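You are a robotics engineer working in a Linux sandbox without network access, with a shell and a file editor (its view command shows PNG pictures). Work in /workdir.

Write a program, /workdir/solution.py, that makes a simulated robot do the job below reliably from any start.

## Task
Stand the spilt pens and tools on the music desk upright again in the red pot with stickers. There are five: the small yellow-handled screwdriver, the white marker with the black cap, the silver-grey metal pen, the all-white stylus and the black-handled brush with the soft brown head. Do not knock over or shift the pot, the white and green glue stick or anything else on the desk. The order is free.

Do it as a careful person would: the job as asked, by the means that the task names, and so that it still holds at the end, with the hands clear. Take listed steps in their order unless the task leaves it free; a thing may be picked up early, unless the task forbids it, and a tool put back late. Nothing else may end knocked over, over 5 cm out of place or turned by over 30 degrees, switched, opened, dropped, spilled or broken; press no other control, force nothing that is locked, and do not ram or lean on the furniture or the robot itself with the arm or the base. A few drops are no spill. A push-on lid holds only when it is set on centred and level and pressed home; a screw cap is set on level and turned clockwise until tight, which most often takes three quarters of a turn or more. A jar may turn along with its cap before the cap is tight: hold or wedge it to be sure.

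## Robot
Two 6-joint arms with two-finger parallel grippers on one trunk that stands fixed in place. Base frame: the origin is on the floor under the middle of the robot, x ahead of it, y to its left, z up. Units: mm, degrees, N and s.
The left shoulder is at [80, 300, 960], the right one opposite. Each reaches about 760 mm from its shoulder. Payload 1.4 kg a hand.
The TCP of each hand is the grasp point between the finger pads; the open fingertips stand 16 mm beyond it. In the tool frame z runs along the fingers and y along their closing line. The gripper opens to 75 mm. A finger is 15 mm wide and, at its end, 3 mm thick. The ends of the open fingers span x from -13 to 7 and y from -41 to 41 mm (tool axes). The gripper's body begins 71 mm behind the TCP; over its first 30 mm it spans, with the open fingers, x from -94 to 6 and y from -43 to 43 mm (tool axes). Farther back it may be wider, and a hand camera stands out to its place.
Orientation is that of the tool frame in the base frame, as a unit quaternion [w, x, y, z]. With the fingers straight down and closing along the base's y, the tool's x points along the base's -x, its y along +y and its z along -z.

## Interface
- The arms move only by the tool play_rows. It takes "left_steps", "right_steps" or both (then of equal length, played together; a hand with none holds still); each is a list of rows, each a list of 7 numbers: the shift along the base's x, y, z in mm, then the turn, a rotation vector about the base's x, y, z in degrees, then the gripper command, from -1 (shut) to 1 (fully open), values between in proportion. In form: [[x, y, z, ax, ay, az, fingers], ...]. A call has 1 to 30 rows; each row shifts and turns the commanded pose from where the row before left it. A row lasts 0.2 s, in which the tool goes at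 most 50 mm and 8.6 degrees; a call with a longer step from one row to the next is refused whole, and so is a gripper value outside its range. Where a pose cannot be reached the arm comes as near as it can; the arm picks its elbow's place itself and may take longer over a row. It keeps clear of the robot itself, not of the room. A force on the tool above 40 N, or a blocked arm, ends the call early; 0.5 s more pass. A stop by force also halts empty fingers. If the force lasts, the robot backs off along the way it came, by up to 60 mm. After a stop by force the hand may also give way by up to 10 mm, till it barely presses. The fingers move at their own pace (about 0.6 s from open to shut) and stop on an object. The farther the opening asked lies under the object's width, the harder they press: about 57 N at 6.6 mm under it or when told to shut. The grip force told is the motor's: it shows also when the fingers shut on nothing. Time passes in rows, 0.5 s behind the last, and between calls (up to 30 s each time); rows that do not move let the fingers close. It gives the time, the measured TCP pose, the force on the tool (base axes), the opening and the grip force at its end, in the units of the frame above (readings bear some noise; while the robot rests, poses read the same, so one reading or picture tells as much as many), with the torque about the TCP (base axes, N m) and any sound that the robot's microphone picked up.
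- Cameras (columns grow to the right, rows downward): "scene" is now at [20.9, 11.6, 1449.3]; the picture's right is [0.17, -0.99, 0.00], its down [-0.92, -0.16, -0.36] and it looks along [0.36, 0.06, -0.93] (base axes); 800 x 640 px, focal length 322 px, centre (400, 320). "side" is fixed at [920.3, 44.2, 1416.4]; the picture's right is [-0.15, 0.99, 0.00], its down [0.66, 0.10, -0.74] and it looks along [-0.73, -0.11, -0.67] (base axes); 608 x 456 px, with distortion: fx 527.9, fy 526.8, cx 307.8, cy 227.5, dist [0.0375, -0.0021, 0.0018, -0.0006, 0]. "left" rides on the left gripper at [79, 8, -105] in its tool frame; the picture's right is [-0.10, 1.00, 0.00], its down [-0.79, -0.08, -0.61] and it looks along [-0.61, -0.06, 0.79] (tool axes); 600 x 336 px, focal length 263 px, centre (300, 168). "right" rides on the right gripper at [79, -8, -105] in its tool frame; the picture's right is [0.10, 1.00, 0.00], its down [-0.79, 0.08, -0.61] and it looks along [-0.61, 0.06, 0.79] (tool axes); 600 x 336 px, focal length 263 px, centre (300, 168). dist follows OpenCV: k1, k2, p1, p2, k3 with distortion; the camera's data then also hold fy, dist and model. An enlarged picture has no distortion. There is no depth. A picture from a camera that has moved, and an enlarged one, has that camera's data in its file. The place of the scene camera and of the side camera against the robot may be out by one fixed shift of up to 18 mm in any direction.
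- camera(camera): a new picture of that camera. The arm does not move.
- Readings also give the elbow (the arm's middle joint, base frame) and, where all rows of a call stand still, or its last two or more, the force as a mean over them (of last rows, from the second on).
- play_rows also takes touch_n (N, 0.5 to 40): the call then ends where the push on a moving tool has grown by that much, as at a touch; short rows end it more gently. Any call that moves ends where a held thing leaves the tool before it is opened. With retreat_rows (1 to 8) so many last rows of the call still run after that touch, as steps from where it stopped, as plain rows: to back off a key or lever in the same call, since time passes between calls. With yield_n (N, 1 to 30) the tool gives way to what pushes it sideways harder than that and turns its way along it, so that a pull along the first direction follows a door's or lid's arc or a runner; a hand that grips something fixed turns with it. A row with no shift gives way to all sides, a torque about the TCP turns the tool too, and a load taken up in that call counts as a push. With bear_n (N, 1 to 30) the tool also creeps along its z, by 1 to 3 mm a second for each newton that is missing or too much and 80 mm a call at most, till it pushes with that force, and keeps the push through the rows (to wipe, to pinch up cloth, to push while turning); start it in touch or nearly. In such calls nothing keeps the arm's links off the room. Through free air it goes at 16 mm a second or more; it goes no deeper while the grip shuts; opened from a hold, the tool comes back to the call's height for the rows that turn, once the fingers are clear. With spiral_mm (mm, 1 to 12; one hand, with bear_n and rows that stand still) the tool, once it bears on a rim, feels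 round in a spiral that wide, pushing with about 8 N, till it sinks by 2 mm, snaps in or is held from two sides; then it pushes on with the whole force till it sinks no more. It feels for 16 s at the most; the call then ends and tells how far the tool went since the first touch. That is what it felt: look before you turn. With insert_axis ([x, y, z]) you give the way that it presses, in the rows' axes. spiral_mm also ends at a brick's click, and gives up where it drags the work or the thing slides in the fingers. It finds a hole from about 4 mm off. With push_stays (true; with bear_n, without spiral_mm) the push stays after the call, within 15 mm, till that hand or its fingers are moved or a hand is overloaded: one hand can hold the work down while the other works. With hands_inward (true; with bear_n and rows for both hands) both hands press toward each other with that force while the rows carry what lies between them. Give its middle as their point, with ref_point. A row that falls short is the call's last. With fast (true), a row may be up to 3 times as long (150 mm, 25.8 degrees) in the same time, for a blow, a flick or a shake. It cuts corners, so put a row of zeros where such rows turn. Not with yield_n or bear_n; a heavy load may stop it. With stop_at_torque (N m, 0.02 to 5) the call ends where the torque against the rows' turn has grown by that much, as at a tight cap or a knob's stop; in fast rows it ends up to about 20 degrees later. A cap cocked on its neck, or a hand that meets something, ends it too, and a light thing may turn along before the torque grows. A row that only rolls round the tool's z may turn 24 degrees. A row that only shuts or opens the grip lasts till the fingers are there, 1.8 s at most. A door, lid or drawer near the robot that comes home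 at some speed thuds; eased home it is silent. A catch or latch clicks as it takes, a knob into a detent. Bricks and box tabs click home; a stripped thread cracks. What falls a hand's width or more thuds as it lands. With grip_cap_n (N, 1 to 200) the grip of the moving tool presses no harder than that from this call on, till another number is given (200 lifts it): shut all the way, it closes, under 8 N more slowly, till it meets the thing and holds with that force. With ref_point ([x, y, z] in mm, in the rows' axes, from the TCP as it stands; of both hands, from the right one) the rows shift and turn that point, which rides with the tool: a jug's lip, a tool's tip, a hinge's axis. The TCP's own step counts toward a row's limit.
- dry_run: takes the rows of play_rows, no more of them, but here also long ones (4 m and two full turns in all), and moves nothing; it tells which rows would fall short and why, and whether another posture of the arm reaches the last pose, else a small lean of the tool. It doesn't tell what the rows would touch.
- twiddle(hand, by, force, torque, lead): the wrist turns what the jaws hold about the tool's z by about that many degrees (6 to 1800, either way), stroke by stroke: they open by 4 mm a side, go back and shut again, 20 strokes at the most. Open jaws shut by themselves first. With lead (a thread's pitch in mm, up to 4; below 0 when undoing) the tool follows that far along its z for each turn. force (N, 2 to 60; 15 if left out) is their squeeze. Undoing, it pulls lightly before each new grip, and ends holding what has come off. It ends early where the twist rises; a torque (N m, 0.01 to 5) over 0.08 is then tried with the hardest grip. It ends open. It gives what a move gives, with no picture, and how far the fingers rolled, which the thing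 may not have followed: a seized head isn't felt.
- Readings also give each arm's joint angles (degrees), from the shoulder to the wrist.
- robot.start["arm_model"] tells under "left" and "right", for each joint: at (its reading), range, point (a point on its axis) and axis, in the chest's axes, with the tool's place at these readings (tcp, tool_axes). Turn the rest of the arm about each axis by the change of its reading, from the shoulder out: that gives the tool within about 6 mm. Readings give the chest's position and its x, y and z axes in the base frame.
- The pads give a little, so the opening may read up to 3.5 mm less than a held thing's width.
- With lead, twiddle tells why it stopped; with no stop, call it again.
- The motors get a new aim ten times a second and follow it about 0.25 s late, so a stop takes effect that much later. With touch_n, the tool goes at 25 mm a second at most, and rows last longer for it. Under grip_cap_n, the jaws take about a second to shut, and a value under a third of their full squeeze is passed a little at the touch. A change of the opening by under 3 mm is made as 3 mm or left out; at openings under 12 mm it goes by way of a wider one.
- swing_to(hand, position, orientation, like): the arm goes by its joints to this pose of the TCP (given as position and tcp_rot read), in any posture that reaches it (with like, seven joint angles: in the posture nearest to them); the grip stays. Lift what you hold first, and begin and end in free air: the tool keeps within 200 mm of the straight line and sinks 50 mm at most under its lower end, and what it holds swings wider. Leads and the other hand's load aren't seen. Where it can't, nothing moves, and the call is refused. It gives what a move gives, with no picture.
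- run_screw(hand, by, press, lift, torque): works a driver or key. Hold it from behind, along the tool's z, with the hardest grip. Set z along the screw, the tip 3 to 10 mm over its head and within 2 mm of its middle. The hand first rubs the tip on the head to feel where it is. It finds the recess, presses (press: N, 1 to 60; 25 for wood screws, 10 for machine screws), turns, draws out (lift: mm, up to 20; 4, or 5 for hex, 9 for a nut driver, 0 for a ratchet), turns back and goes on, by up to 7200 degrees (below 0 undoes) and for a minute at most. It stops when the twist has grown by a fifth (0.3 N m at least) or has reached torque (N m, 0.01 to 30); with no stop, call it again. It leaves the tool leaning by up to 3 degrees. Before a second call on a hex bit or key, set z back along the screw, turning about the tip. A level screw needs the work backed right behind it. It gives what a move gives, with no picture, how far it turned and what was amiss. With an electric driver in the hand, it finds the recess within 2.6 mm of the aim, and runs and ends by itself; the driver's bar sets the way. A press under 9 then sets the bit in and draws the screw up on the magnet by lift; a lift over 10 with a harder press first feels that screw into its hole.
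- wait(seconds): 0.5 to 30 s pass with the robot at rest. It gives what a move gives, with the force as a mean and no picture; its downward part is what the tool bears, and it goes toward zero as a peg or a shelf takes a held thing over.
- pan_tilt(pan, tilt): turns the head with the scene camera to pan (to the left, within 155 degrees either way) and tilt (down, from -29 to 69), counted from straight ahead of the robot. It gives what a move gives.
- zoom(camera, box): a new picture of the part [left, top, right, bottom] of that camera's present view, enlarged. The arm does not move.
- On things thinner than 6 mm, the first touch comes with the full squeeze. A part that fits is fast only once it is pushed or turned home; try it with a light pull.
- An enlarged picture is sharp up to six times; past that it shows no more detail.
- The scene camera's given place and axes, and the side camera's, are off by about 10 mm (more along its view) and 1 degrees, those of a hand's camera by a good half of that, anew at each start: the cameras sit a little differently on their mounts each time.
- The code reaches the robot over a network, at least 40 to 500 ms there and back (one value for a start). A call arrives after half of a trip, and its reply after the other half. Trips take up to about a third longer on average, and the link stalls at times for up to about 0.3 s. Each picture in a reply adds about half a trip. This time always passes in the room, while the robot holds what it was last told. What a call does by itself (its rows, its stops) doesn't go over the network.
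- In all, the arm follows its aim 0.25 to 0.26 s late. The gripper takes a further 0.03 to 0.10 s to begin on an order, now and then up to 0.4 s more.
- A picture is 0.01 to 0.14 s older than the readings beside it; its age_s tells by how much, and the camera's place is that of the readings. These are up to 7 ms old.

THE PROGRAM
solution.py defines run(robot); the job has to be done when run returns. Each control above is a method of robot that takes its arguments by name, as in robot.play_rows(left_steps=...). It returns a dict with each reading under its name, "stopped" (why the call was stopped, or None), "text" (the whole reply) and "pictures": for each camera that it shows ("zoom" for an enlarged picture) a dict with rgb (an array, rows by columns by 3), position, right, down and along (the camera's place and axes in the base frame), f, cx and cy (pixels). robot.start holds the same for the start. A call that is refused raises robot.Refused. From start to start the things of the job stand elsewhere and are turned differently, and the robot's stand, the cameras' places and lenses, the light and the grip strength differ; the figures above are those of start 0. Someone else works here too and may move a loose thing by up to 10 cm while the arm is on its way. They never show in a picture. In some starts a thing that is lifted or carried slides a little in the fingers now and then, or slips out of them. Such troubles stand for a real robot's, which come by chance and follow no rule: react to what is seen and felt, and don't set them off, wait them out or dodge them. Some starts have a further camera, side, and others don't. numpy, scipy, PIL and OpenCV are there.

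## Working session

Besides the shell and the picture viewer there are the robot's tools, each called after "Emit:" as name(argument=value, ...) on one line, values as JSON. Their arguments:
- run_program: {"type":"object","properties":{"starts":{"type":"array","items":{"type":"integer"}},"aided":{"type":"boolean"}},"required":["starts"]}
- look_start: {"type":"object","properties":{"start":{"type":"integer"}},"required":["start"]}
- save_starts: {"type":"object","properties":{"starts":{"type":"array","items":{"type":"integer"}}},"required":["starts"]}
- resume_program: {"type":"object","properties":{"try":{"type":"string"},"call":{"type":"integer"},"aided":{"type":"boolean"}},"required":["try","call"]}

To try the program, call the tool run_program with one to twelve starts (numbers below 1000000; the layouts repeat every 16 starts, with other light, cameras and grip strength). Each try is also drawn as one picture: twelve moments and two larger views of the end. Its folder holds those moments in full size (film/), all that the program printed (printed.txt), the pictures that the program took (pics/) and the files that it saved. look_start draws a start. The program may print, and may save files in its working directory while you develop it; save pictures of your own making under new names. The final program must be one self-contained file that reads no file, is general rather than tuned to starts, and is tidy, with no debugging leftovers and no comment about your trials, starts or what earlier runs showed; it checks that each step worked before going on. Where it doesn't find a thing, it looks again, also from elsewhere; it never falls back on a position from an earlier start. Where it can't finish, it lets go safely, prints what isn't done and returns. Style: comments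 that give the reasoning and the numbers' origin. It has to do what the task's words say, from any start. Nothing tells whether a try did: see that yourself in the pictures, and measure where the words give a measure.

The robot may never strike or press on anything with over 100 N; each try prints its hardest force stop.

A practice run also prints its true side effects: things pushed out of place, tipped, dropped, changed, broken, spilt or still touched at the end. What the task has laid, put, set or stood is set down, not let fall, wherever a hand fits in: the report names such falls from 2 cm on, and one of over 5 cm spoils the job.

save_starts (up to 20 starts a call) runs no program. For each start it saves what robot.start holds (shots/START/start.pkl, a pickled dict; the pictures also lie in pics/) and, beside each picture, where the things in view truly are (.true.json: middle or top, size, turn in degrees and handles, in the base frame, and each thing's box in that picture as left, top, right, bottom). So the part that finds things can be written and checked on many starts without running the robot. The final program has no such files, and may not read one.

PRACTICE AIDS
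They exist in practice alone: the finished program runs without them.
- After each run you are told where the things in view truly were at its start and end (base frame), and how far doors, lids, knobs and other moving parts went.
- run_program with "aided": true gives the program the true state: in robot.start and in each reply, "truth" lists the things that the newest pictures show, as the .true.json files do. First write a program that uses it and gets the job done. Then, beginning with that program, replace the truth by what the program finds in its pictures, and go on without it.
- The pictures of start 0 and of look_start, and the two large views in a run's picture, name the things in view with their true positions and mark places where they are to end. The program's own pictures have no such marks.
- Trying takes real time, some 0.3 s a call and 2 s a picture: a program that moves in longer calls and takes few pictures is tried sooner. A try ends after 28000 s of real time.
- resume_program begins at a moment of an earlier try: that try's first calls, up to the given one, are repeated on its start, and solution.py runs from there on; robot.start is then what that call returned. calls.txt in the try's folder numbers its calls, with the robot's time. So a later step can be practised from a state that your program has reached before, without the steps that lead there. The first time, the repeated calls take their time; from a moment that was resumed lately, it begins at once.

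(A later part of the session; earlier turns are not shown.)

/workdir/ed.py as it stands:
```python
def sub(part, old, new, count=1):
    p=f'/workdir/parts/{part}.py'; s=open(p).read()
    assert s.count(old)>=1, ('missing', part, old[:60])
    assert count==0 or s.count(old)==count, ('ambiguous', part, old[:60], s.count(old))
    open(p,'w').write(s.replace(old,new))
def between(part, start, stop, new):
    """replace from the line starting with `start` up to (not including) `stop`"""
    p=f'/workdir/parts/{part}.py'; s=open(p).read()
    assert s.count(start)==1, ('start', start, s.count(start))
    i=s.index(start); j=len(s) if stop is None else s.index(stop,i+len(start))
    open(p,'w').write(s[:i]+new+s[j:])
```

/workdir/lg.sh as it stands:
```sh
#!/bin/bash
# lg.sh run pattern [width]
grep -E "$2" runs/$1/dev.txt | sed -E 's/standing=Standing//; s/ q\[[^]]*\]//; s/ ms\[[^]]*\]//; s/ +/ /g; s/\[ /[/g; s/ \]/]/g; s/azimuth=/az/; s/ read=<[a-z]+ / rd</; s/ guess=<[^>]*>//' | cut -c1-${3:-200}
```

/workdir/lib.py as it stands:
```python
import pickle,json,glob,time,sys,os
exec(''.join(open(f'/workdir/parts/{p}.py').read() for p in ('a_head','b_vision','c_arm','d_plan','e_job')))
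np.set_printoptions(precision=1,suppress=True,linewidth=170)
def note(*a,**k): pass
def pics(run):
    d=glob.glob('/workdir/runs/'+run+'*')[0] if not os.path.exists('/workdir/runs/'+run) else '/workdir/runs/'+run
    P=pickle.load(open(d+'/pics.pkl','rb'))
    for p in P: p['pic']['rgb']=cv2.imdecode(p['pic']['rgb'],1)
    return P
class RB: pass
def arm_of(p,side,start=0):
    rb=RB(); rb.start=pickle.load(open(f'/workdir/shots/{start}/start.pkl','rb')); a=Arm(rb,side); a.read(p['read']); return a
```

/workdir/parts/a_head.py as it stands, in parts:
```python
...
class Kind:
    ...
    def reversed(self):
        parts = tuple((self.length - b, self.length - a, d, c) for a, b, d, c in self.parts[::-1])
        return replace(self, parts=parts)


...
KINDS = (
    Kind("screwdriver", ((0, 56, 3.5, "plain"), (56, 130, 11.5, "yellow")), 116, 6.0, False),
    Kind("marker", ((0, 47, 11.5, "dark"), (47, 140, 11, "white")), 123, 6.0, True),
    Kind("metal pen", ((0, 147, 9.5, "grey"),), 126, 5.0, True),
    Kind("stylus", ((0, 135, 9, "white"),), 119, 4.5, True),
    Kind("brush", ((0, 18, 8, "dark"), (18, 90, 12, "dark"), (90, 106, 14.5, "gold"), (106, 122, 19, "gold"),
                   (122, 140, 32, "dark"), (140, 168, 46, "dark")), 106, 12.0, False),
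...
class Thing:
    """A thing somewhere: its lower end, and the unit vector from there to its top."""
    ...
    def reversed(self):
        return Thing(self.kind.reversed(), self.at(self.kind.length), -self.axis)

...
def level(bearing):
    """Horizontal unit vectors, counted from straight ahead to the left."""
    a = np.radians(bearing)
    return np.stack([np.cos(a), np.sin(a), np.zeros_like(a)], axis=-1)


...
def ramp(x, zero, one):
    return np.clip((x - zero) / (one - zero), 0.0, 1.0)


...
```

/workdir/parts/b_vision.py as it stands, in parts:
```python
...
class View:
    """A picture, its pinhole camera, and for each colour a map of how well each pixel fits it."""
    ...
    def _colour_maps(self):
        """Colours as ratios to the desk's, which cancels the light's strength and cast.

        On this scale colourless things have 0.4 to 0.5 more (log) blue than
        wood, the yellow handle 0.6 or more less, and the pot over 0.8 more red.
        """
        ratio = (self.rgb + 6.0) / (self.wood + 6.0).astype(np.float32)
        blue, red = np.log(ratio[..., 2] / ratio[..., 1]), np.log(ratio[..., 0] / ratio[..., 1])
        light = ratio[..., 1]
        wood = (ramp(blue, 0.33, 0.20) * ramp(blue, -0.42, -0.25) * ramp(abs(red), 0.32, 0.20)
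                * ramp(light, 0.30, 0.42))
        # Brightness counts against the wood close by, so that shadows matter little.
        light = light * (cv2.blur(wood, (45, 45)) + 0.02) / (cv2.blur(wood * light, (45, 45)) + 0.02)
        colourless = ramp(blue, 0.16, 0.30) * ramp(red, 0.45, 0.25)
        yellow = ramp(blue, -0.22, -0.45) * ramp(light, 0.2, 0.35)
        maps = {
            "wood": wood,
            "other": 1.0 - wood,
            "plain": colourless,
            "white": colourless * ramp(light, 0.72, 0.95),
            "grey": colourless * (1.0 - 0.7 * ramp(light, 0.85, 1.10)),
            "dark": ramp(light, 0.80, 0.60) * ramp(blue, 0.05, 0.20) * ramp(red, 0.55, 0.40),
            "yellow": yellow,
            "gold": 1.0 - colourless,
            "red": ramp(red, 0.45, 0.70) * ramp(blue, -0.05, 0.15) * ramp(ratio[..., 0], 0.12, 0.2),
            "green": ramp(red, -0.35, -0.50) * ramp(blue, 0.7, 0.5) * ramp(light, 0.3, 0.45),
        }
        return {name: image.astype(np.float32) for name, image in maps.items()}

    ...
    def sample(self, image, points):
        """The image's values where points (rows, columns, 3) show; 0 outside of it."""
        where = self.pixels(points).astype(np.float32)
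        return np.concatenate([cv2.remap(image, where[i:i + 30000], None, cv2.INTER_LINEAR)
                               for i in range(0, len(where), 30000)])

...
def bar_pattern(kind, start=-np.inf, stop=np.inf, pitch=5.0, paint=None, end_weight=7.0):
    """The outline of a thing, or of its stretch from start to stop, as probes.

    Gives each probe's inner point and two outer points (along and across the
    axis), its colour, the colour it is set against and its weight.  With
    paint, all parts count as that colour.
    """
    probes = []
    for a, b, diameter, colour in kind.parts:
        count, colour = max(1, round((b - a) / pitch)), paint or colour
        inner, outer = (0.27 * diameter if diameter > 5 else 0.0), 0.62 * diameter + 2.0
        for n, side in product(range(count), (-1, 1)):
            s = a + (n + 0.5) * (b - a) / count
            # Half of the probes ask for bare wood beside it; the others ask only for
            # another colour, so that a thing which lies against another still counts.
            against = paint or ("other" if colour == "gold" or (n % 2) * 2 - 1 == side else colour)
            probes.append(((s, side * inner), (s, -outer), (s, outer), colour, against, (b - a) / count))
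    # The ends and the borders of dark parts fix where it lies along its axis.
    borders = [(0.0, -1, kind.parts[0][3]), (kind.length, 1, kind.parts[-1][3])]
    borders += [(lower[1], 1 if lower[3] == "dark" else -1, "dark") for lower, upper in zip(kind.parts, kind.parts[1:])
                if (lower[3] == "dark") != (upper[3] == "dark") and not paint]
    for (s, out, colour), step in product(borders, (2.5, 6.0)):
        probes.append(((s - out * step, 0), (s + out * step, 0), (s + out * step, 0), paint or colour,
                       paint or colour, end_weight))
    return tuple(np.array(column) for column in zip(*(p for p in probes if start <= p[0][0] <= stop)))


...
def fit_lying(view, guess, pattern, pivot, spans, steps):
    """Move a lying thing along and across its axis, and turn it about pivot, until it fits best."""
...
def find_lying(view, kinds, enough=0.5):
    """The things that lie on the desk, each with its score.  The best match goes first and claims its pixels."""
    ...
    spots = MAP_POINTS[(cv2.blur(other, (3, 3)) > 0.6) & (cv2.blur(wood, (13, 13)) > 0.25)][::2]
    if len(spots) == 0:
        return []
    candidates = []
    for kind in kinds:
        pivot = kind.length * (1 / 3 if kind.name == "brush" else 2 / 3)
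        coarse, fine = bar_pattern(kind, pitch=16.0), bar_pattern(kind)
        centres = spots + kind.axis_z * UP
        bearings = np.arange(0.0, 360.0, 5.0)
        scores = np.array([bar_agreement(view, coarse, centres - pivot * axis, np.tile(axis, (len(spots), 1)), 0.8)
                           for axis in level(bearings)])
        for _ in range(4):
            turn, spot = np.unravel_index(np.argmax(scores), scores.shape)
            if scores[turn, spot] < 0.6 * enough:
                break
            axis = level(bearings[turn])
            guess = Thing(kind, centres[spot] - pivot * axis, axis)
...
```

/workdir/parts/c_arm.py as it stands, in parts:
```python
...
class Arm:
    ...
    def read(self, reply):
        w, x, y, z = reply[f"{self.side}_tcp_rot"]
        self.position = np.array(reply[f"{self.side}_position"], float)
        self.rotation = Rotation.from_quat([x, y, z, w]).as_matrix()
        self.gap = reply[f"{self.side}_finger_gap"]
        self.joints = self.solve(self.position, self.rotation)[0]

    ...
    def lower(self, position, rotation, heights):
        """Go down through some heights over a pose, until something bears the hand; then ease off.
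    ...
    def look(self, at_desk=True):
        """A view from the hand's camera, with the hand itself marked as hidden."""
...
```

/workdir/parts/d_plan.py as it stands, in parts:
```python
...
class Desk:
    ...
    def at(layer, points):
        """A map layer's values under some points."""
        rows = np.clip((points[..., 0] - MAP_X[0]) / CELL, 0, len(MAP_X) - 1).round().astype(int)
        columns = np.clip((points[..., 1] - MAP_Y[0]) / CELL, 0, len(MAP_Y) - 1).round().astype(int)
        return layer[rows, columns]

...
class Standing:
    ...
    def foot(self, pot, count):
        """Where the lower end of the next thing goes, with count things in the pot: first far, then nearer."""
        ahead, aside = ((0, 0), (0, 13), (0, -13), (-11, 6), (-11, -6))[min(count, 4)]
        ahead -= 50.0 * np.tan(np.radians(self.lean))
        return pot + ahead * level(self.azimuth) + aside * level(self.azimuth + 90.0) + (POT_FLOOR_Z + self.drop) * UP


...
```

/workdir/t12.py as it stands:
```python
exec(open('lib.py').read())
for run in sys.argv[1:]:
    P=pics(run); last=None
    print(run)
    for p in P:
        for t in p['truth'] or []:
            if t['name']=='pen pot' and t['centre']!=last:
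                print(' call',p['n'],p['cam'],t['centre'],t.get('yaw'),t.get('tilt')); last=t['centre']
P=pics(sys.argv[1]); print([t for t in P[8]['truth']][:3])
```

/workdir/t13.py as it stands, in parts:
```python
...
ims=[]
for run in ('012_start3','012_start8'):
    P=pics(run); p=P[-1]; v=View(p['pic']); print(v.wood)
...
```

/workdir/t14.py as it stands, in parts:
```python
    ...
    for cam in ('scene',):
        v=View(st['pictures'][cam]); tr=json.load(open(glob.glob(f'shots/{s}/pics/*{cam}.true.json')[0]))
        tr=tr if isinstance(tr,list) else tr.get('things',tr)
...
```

```bash
cd /workdir && ./lg.sh 012_start5 "choice|rim|inside| in |TRUE|setback|lifted" 250 | sed -E "s/'(glue|spectacl|toy|coiled|landscap|[a-z]+ [a-z]*) c\[(6[89]|[789])[^']*',? ?//g; s/\.0\b//g; s/ yaw[-0-9]+//g; s/arm=//; s/thing=//" | grep -v "TRUE \[\]" | cut -c1-170 | head -90
```

```text
 TRUE ['pen pot c[620, -73, 805] tilt0 foot750']
#4 t1 choice <screw foot[260.6 -128.5 756.] b-0.1 z0.00> grip=<r f0 at116 a10 r0 p10> place=None merit=1.21
#22 t38 lifted r p[399. -95.9 839.1] gap10.8 at=118.96
 TRUE ['small sc c[600, -83, 958] tilt171 foot893']
 TRUE ['small sc c[620, -73, 959] tilt171 foot894']
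 TRUE ['small sc c[615, -71, 851] tilt171 foot785']
#34 t55 rim d009 best=[4.8 -3.6 -5.1 1.7 3.4] fit=0.88
#34 t55 inside error=[-3.8 -3.7 -25.6] sag=-5.06 r p[617.5 -68.9 898.7] gap10.8 touched=False
 TRUE ['small sc c[610, -73, 823] tilt171 foot758', 'glue sti c[650, 20, 823] tilt0 foot810']
#36 t58 rim d010 best=[35.7 5.9 15.1 -1.8 -6.1] fit=0.62
#36 t58 inside error=[39.8 35.5 17.] sag=10.00 r p[613.2 -72.7 871.5] gap10.8 touched=False
 TRUE ['pen pot c[627, -64, 805] tilt0 foot750', 'small sc c[650, -44, 838] tilt171 foot773']
#38 t61 rim d011 best=[5.9 11.4 -3.7 -3.8 -1.] fit=0.72
#38 t61 inside error=[-8.1 7.8 -2.1] sag=6.32 r p[652.4 -40.8 886.6] gap10.8 touched=False
 TRUE ['small sc c[639, -39, 826] tilt170 foot761']
#40 t63 rim d012 best=[-6.6 -7.3 0.1 -3.5 1.8] fit=0.60
#40 t63 inside error=[0.8 -10. 8.6] sag=6.46 r p[641.9 -35.9 875.9] gap10.8 touched=False
 TRUE ['small sc c[637, -49, 829] tilt170 foot763']
#42 t66 in d013 r p[640.8 -49.3 878.] gap10.8 goal=[642.7 -45.9 884.5] touched=False
 TRUE ['small sc c[623, -66, 810] tilt148 foot751']
#48 t77 choice <stylu foot[258.7 -6.4 754.5] b-0.6 z0.00> grip=<l f0 at119 a10 r8 p10> place=None merit=1.12
#66 t111 lifted l p[395.8 26.2 838.6] gap7.3 at=121.29
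 TRUE ['stylus c[623, -53, 952] tilt171 foot884', 'fin
 TRUE ['stylus c[643, -60, 953] tilt172 foot885', ]
 TRUE ['stylus c[637, -56, 841] tilt171 foot773', 'earphone c[785, 140, 818] tilt0 foot802']
#78 t129 rim d023 best=[6.1 -4.6 7.2 1.2 1.5] fit=0.95
#78 t129 inside error=[5.8 -7.2 -13.1] sag=7.17 l p[635. -51.5 900.7] gap7.3 touched=False
 TRUE ['stylus c[645, -58, 829] tilt172 foot762']
#80 t131 rim d024 best=[1.2 -2.9 1.1 1.6 0.] fit=0.91
#80 t131 inside error=[-1.7 -5.4 -1.5] sag=8.27 l p[640.8 -57. 890.3] gap7.3 touched=False
 TRUE ['stylus c[645, -59, 829] tilt172 foot762']
#81 t131 in d025 l p[640.8 -57. 890.3] gap7.3 goal=[639.1 -62.4 888.8] touched=False
 TRUE ['small sc c[622, -65, 810] tilt148 foot751', 'stylus c[635, -68, 812] tilt148 foot751']
#87 t143 choice <marke foot[280. 69.8 756.] b-0.3 z0.00> grip=<l f0 at123 a10 r0 p6> place=None merit=0.93
#102 t168 lifted l p[423.4 109. 836.6] gap9.2 at=123.76
 TRUE ['fine mar c[604, -65, 962] tilt170 foot891']
 TRUE ['fine mar c[616, -71, 963] tilt171 foot893']
 TRUE ['fine mar c[612, -72, 851] tilt170 foot780']
#114 t185 rim d034 best=[1.8 0.5 -0.4 1.4 1.8] fit=0.93
#114 t185 inside error=[5.7 -2.1 -20.7] sag=7.92 l p[613.9 -72.5 911.3] gap9.2 touched=False
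 TRUE ['small sc c[628, -65, 810] tilt147 foot751', 'fine mar c[618, -75, 830] tilt170 foot760', 'stylus c[639, -67, 812] tilt148 foot751']
#116 t188 rim d035 best=[-0.3 0. 1.3 1.5 -1.1] fit=0.93
#116 t188 inside error=[2.4 -2.1 0.9] sag=9.21 l p[618.8 -76.5 891.1] gap9.2 touched=False
#117 t188 in d036 l p[618.8 -76.5 891.1] gap9.2 goal=[621.2 -78.6 892.] touched=False
 TRUE ['fine mar c[615, -86, 823] tilt163 foot754']
#123 t199 choice <metal foot[401.4 45. 755.] b179.9 z0.00> grip=<l f1 at126 a10 r0 p10> place=None merit=1.28
#138 t222 lifted l p[401.7 80.8 838.1] gap8.1 at=128.36
 TRUE ['steel pe c[611, -46, 964] tilt170 foot890', ]
 TRUE ['steel pe c[630, -54, 968] tilt171 foot894']
 TRUE ['steel pe c[625, -52, 957] tilt170 foot884']
 TRUE ['steel pe c[623, -55, 894] tilt171 foot820']
#151 t240 rim d046 best=[49. -2.4 -3.1 4.1 6.3] fit=0.55
#151 t240 inside error=[23. -32.7 -60.6] sag=6.08 l p[622.2 -54.6 955.] gap8.1 touched=True
#152 t240 in d047 l p[622.2 -54.6 955.] gap8.1 goal=[645.2 -87.3 894.4] touched=True
#152 t240 setback trouble=it does not go down to the pot's floor l p[622.2 -54.6 955.] gap8.1
#164 t263 choice <metal foot[397. 40.7 755.] b-178.6 z0.00> grip=<l f1 at126 a10 r0 p10> place=None merit=1.31
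#179 t287 lifted l p[394.1 79.2 836.6] gap8.4 at=125.71
 TRUE ['steel pe c[615, -47, 964] tilt171 foot890']
 TRUE ['steel pe c[630, -53, 968] tilt172 foot894']
 TRUE ['steel pe c[625, -52, 855] tilt171 foot781']
#191 t305 rim d055 best=[5.1 -2.2 0.2 1.3 2.6] fit=0.92
#191 t305 inside error=[4.3 -5.3 -21.4] sag=6.30 l p[624.5 -51.6 912.5] gap8.4 touched=False
 TRUE ['small sc c[631, -66, 810] tilt148 foot751', 'steel pe c[630, -54, 832] tilt171 foot758', 'stylus c[642, -68, 812] tilt149 foot751']
#193 t307 rim d056 best=[0.1 -0.4 2. 1.6 -0.6] fit=0.93
#193 t307 inside error=[2.4 -7. 3.8] sag=8.30 l p[629.1 -55. 889.3] gap8.4 touched=False
 TRUE ['small sc c[632, -72, 812] tilt151 foot751', 'fine mar c[614, -86, 823] tilt163 foot754', 'steel pe c[632, -60, 834] tilt171 foot760', 'stylus c[643, -68, 812] til
#195 t309 rim d057 best=[-0.3 0.1 -0.2 1.5 -0.1] fit=0.90
#195 t309 inside error=[-0.5 -0.2 1.4] sag=8.13 l p[631.3 -60.5 891.5] gap8.4 touched=False
#196 t309 in d058 l p[631.3 -60.5 891.5] gap8.4 goal=[630.8 -60.7 892.9] touched=False
 TRUE ['small sc c[632, -71, 811] tilt151 foot751', 'steel pe c[633, -59, 827] tilt171 foot754']
#202 t321 choice <brush foot[460.4 -7.7 762.] b77.9 z0.00> grip=<l f1 at86 a0 r0 p10> place=<brush foot[459.4 -59.4 762.] b135 z0.00> merit=0.88
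#221 t352 lifted l p[504.8 101. 838.1] gap13 at=88.18
#231 t368 choice <brush foot[458.4 -65.5 762.] b135.1 z0.00> grip=<r f0 at106 a20 r0 p10> place=None merit=1.04
#249 t398 lifted r p[423.6 70.6 838.5] gap20.7 at=101.58
 TRUE ['make-up c[610, -83, 972] tilt81 foot884']
 TRUE ['make-up c[594, -78, 969] tilt81 foot881']
 TRUE ['make-up c[615, -73, 972] tilt81 foot884']
 TRUE ['make-up c[616, -76, 885] tilt81 foot797', 'small sc c[632, -68, 811] tilt149 foot751', 'fine mar c[616, -92, 824] tilt168 foot754', 'steel pe c[633, -56, 827] til
#264 t418 rim d077 best=[1.2 -3.9 -12.8 4.6 -6.] fit=0.63
#264 t418 inside error=[4.3 9.2 -41.9] sag=-6.33 r p[620. -74.2 904.1] gap20.5 touched=True
#265 t418 in d078 r p[620. -74.2 904.1] gap20.5 goal=[624.3 -65. 862.2] touched=True
#265 t418 setback trouble=it does not go down to the pot's floor r p[620. -74.2 904.1] gap20.5
#276 t442 choice <brush foot[455.3 -61.4 762.] b132.8 z0.00> grip=<r f0 at106 a20 r8 p10> place=None merit=0.99
#293 t470 lifted r p[411.6 36.6 843.2] gap16.1 at=125.58
 TRUE ['make-up c[611, -77, 1004] tilt82 foot915']
 TRUE ['make-up c[593, -79, 1000] tilt82 foot912']
 TRUE ['make-up c[593, -77, 947] tilt83 foot859']
#303 t485 rim d088 best=[41.7 -13.7 -1.3 1.1 1.3] fit=0.42
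#304 t485 in d089 r p[592.3 -78.7 954.6] gap16.1 goal=[592.2 -77.6 879.7] touched=True
#304 t485 setback trouble=it does not go down to the pot's floor r p[592.3 -78.7 954.6] gap16.1
```

```bash
cd /workdir && python3 t12.py 012_start5 | head -12; ./lg.sh 012_start5 "(hover|sight).*brush" 140 | head -16 | sed -E 's/arm=//; s/thing=//'; python3 mont.py 012_start5 71 72 74 82 83 85 -w 450 -n 3
```

```text
012_start5
 call 2 scene [620.0, -73.0, 805.0] 15.0 0
 call 38 right [627.0, -64.0, 805.0] 12.0 0
 call 396 right [641.0, -55.0, 805.0] 22.0 0
 call 398 right [649.0, -50.0, 805.0] 24.0 0
[{'name': 'make-up brush', 'centre': [499.0, 109.0, 766.0], 'size': [173.0, 31.0, 31.0], 'yaw': 81.0, 'tilt': 0, 'foot_top_z': [750.0, 781.0]}, {'name': 'pen pot', 'centre': [620.0, -73.0, 805.0], 'size': [90.0, 88.0, 110.0], 'yaw': 15.0, 'tilt': 0, 'foot_top_z': [750.0, 860.0]}, {'name': 'small screwdriver', 'centre': [600.0, -83.0, 958.0], 'size': [12.0, 12.0, 130.0], 'yaw': -55.0, 'tilt': 171, 'foot_top_z': [893.0, 1024.0]}]
#205 t336 hover d061 l p[496.9 111.6 837.8] gap32.3 <brush foot[518.1 186.5 762.] b-102.2 z0.00> score=0.77
#208 t339 sight d062 l p[499.2 105.4 796.9] gap32.3 <brush foot[516.9 186.1 762.] b-102.0 z0.00> score=0.72
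#210 t340 sight d063 l p[497.7 103.8 780.3] gap32.3 <brush foot[513.3 188.1 762.] b-96.6 z0.00> score=0.81
#212 t342 sight d064 l p[505. 102. 782.7] gap32.3 <brush foot[517.8 188.2 762.] b-102.3 z0.00> score=0.81
#214 t343 sight d065 l p[497.4 104.3 777.2] gap32.3 <brush foot[514.3 187.7 762.] b-97.7 z0.00> score=0.88
#219 t348 sight d066 l p[503.4 102. 768.] gap32.3 <brush foot[518. 188.1 764.] b-102.5 z0.00> score=0.95
#234 t382 hover d068 r p[399.3 45.8 835.7] gap51.7 <brush foot[476.2 -27.5 762.] b133.6 z0.00> score=0.76
#237 t385 sight d069 r p[400.7 47.5 792.3] gap51.7 <brush foot[475.5 -30.4 762.] b131.4 z0.00> score=0.71
#239 t386 sight d070 r p[405.3 53.8 784.8] gap51.7 <brush foot[478.1 -29.8 762.] b133.4 z0.00> score=0.70
#241 t388 sight d071 r p[402.8 47.8 776.9] gap51.7 <brush foot[482.8 -37.8 762.] b130.5 z0.00> score=0.61
#243 t389 sight d072 r p[412.1 46.4 786.8] gap51.7 <brush foot[471.3 -33.6 762.] b126.3 z0.00> score=0.56
#247 t393 sight d073 r p[409. 51.8 774.4] gap51.7 <brush foot[476.1 -29.9 770.7] b130.8 z0.00> score=0.60
#279 t456 hover d080 r p[400.2 57. 838.7] gap52.4 <brush foot[476.4 -21.3 762.] b136.9 z0.00> score=0.82
#282 t459 sight d081 r p[396.5 51.1 797.6] gap52.4 <brush foot[475.1 -22.2 762.] b132.9 z0.00> score=0.67
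#284 t460 sight d082 r p[400.6 57. 783.1] gap52.4 <brush foot[482.6 -26.6 762.] b137.2 z0.00> score=0.67
#286 t462 sight d083 r p[401.2 44.1 777.9] gap52.4 <brush foot[487.7 -35. 762.] b134.7 z0.00> score=0.59
```

View /workdir/v.png

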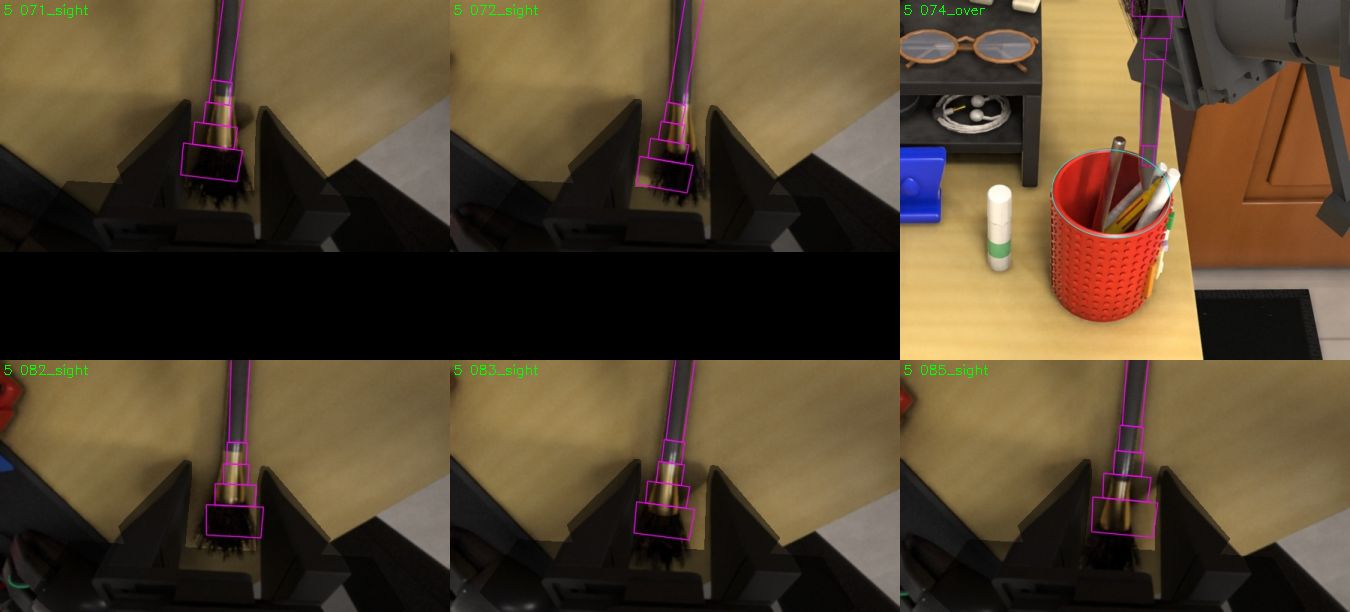

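```bash
cd /workdir && cat > t15.py <<'E'
exec(open('lib.py').read())
rows=[]
for run,ns in (('012_start5',(243,286,210)),('010_start0',None)):
    P=pics(run)
    if ns is None:
        ns=[int(l.split()[0][1:]) for l in open(f'runs/{run}/dev.txt') if 'sight' in l and 'brush' in l][-1:]
    for n in ns:
        p=[q for q in P if q['n']==n][0]; v=View(p['pic'])
        c=lambda m: np.repeat((m*255).astype(np.uint8)[...,None],3,2)[:260,200:400]
        ratio=(v.rgb+6)/(v.wood+6); blue=np.log(ratio[...,2]/ratio[...,1])
        rows.append(np.hstack([p['pic']['rgb'][:260,200:400,::-1],c(v.maps['dark']),c(v.maps['gold']),c(v.maps['wood']),c(np.clip(ratio[...,1]/1.5,0,1)),c(np.clip(blue+0.5,0,1))]))
cv2.imwrite('v.png',np.vstack(rows))
E
python3 t15.py
```

```text
(no output)
```

View /workdir/v.png

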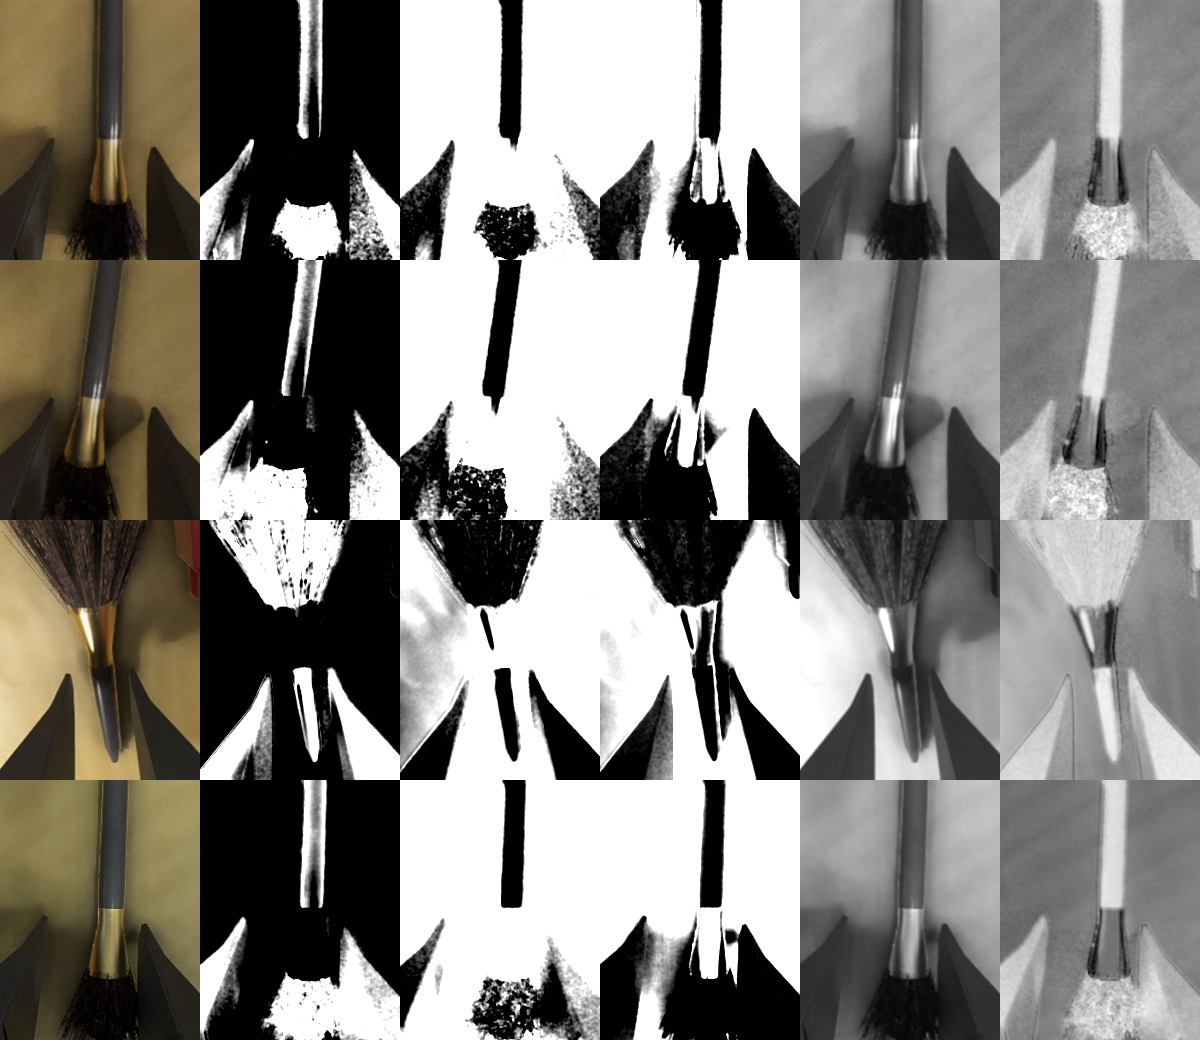

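```bash
cd /workdir && cat > e2.py <<'E'
from ed import *
sub('a_head','''((0, 18, 8, "dark"), (18, 90, 12, "dark"),''','''((0, 18, 8, "grey"), (18, 90, 12, "grey"),''')
sub('b_vision','''ramp(red, 0.45, 0.70) * ramp(blue, -0.05, 0.15) * ramp''','''ramp(red, 0.45, 0.70) * ramp(red + blue, 0.40, 0.65) * ramp''')
sub('b_vision','''            against = paint or ("other" if colour == "gold" or (n % 2) * 2 - 1 == side else colour)
''','''            # Polished brass mirrors the wood, and is told only from the colourless parts next to it.
            against = paint or ("plain" if colour == "gold" else "other" if (n % 2) * 2 - 1 == side else colour)
''')
between('b_vision','''    # The ends and the borders of dark parts fix''','''    for (s, out, colour), step in''','''    # The ends and the borders between colours fix where it lies along its axis.
    borders = [(0.0, -1, kind.parts[0][3]), (kind.length, 1, kind.parts[-1][3])]
    borders += [(lower[1], out, part[3]) for lower, upper in zip(kind.parts, kind.parts[1:])
                for out, part in ((1, lower), (-1, upper)) if lower[3] != upper[3] and part[2] > 5 and not paint]
''')
E
python3 e2.py
cat > t16.py <<'E'
exec(open('lib.py').read())
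import re
# screwdriver handle border, measured in survey views
for run in ('012_start5','012_start8','012_start3','010_start0'):
    P=pics(run); v=View(P[1]['pic'])
    res=find_lying(v,KINDS)
    print(run,[(t.kind.name[:5],round(float(s),2)) for t,s in res])
    t=[t for t,s in res if t.kind.name=='screwdriver'][0]
    s=np.arange(-15,150,1.0); y=v.sample(v.maps['yellow'],t.at(s)[None])[0]; pl=v.sample(v.maps['other'],t.at(s)[None])[0]
    print('  yellow',s[y>0.5][[0,-1]])
    t=[t for t,s in res if t.kind.name=='brush'][0]
    s=np.arange(-15,190,1.0); y=v.sample(v.maps['plain'],t.at(s)[None])[0]>0.5
    print('  brush plain edges',s[1:][y[1:]!=y[:-1]])
# brush close views
run='012_start5'; P=pics(run); shift={}
for l in open(f'runs/{run}/dev.txt'):
    if ' bearings ' in l and 'None' not in l: shift[re.search(r'arm=(\w)',l)[1]]=np.array(re.search(r'shift=\[([^]]*)',l)[1].split(),float)
    if ' choice ' in l: m=re.search(r'grip=<\w f(\d) at(\d+)',l); fl,at=int(m[1]),int(m[2])
    if (' sight ' in l or ' hover ' in l) and 'brush' in l:
        n=int(l.split()[0][1:]); side=re.search(r'arm=(\w)',l)[1]; p=[q for q in P if q['n']==n][0]
        a=arm_of(p,{'r':'right','l':'left'}[side]); a.camera_shift=shift[side]
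        class R:
            def camera(s,camera): return {'pictures':{camera:p['pic']}}
        a.robot=R(); v=a.look()
        m=re.search(r'guess=<\w+ foot\[([^]]*)\] b([-\d.]+)',l); k=KINDS[4].reversed() if fl else KINDS[4]
        g=Thing(k,np.array(m[1].split(),float),level(float(m[2])))
        if ' hover ' in l: t,s=fit_lying(v,g,bar_pattern(k,at-85.0),at,(24,22,9),(4,2,3)); print()
        else: t,s=fit_lying(v,replace(t,foot=np.append(t.foot[:2],g.foot[2])),bar_pattern(k,at-62.0,at+28.0,pitch=3.0),at,(10,7,4),(2,1,2))
        print(n,t.at(at),round(float(t.bearing),1),round(float(s),2),end=' | ')
E
python3 t16.py
```

```text
012_start5 [('marke', 1.0), ('stylu', 0.91), ('screw', 0.86), ('metal', 0.84), ('brush', 0.76)]
  yellow [ 56. 132.]
  brush plain edges [ -5.  91.  98. 101. 102. 126. 131.]
012_start8 [('marke', 0.98), ('brush', 0.9), ('stylu', 0.89), ('screw', 0.87), ('metal', 0.74)]
  yellow [ 56. 129.]
  brush plain edges [ -1.  91. 127. 164.]
012_start3 [('marke', 0.99), ('stylu', 0.94), ('brush', 0.93), ('screw', 0.87), ('metal', 0.78)]
  yellow [ 56. 133.]
  brush plain edges [-13.   0.  91. 124. 174.]
010_start0 [('marke', 1.0), ('brush', 0.95), ('stylu', 0.91), ('screw', 0.86), ('metal', 0.75)]
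  yellow [ 56. 130.]
  brush plain edges [  2.  89. 122. 167.]

205 [495.9 104.9 762. ] -101.1 0.76 | 208 [494.9 102.7 762. ] -101.4 0.76 | 210 [496.6 101.7 762. ] -104.4 0.76 | 212 [498.9 102.  762. ] -103.2 0.79 | 214 [497.1 101.3 762. ] -104.2 0.8 | 219 [499.3 104.  764. ] -102.5 0.97 | 
234 [401.4  45.  762. ] 136.9 0.83 | 237 [405.5  49.5 762. ] 131.5 0.83 | 239 [404.7  47.4 762. ] 134.2 0.83 | 241 [406.3  49.1 762. ] 132.0 0.82 | 243 [404.4  47.3 762. ] 135.1 0.8 | 247 [404.9  49.6 770.7] 133.2 0.81 | 
279 [399.2  51.4 762. ] 137.2 0.89 | 282 [402.7  55.  762. ] 132.8 0.78 | 284 [401.1  51.8 762. ] 135.4 0.82 | 286 [404.9  54.8 762. ] 131.9 0.8 | 288 [406.9  56.4 762. ] 127.4 0.77 | 291 [398.   56.5 772.3] 132.9 0.84 | 
317 [381.5  61.  762. ] 132.1 0.81 | 320 [375.1  65.4 762. ] 134.2 0.79 | 322 [379.1  64.3 762. ] 131.9 0.77 | 
331 [380.4  63.4 762. ] 133.0 0.85 | 334 [379.7  66.4 762. ] 131.4 0.78 | 336 [390.2  63.  762. ] 127.9 0.78 | 338 [379.9  68.6 762. ] 129.5 0.77 | 340 [385.   61.2 762. ] 131.5 0.8 | 343 [388.5  59.3 772.9] 129.3 0.77 | 
370 [364.3  80.1 762. ] 128.8 0.68 | 373 [355.3  87.3 762. ] 129.8 0.8 | 375 [353.7  87.6 762. ] 131.0 0.78 | 378 [357.5  81.  772.7] 132.9 0.79 | 
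```

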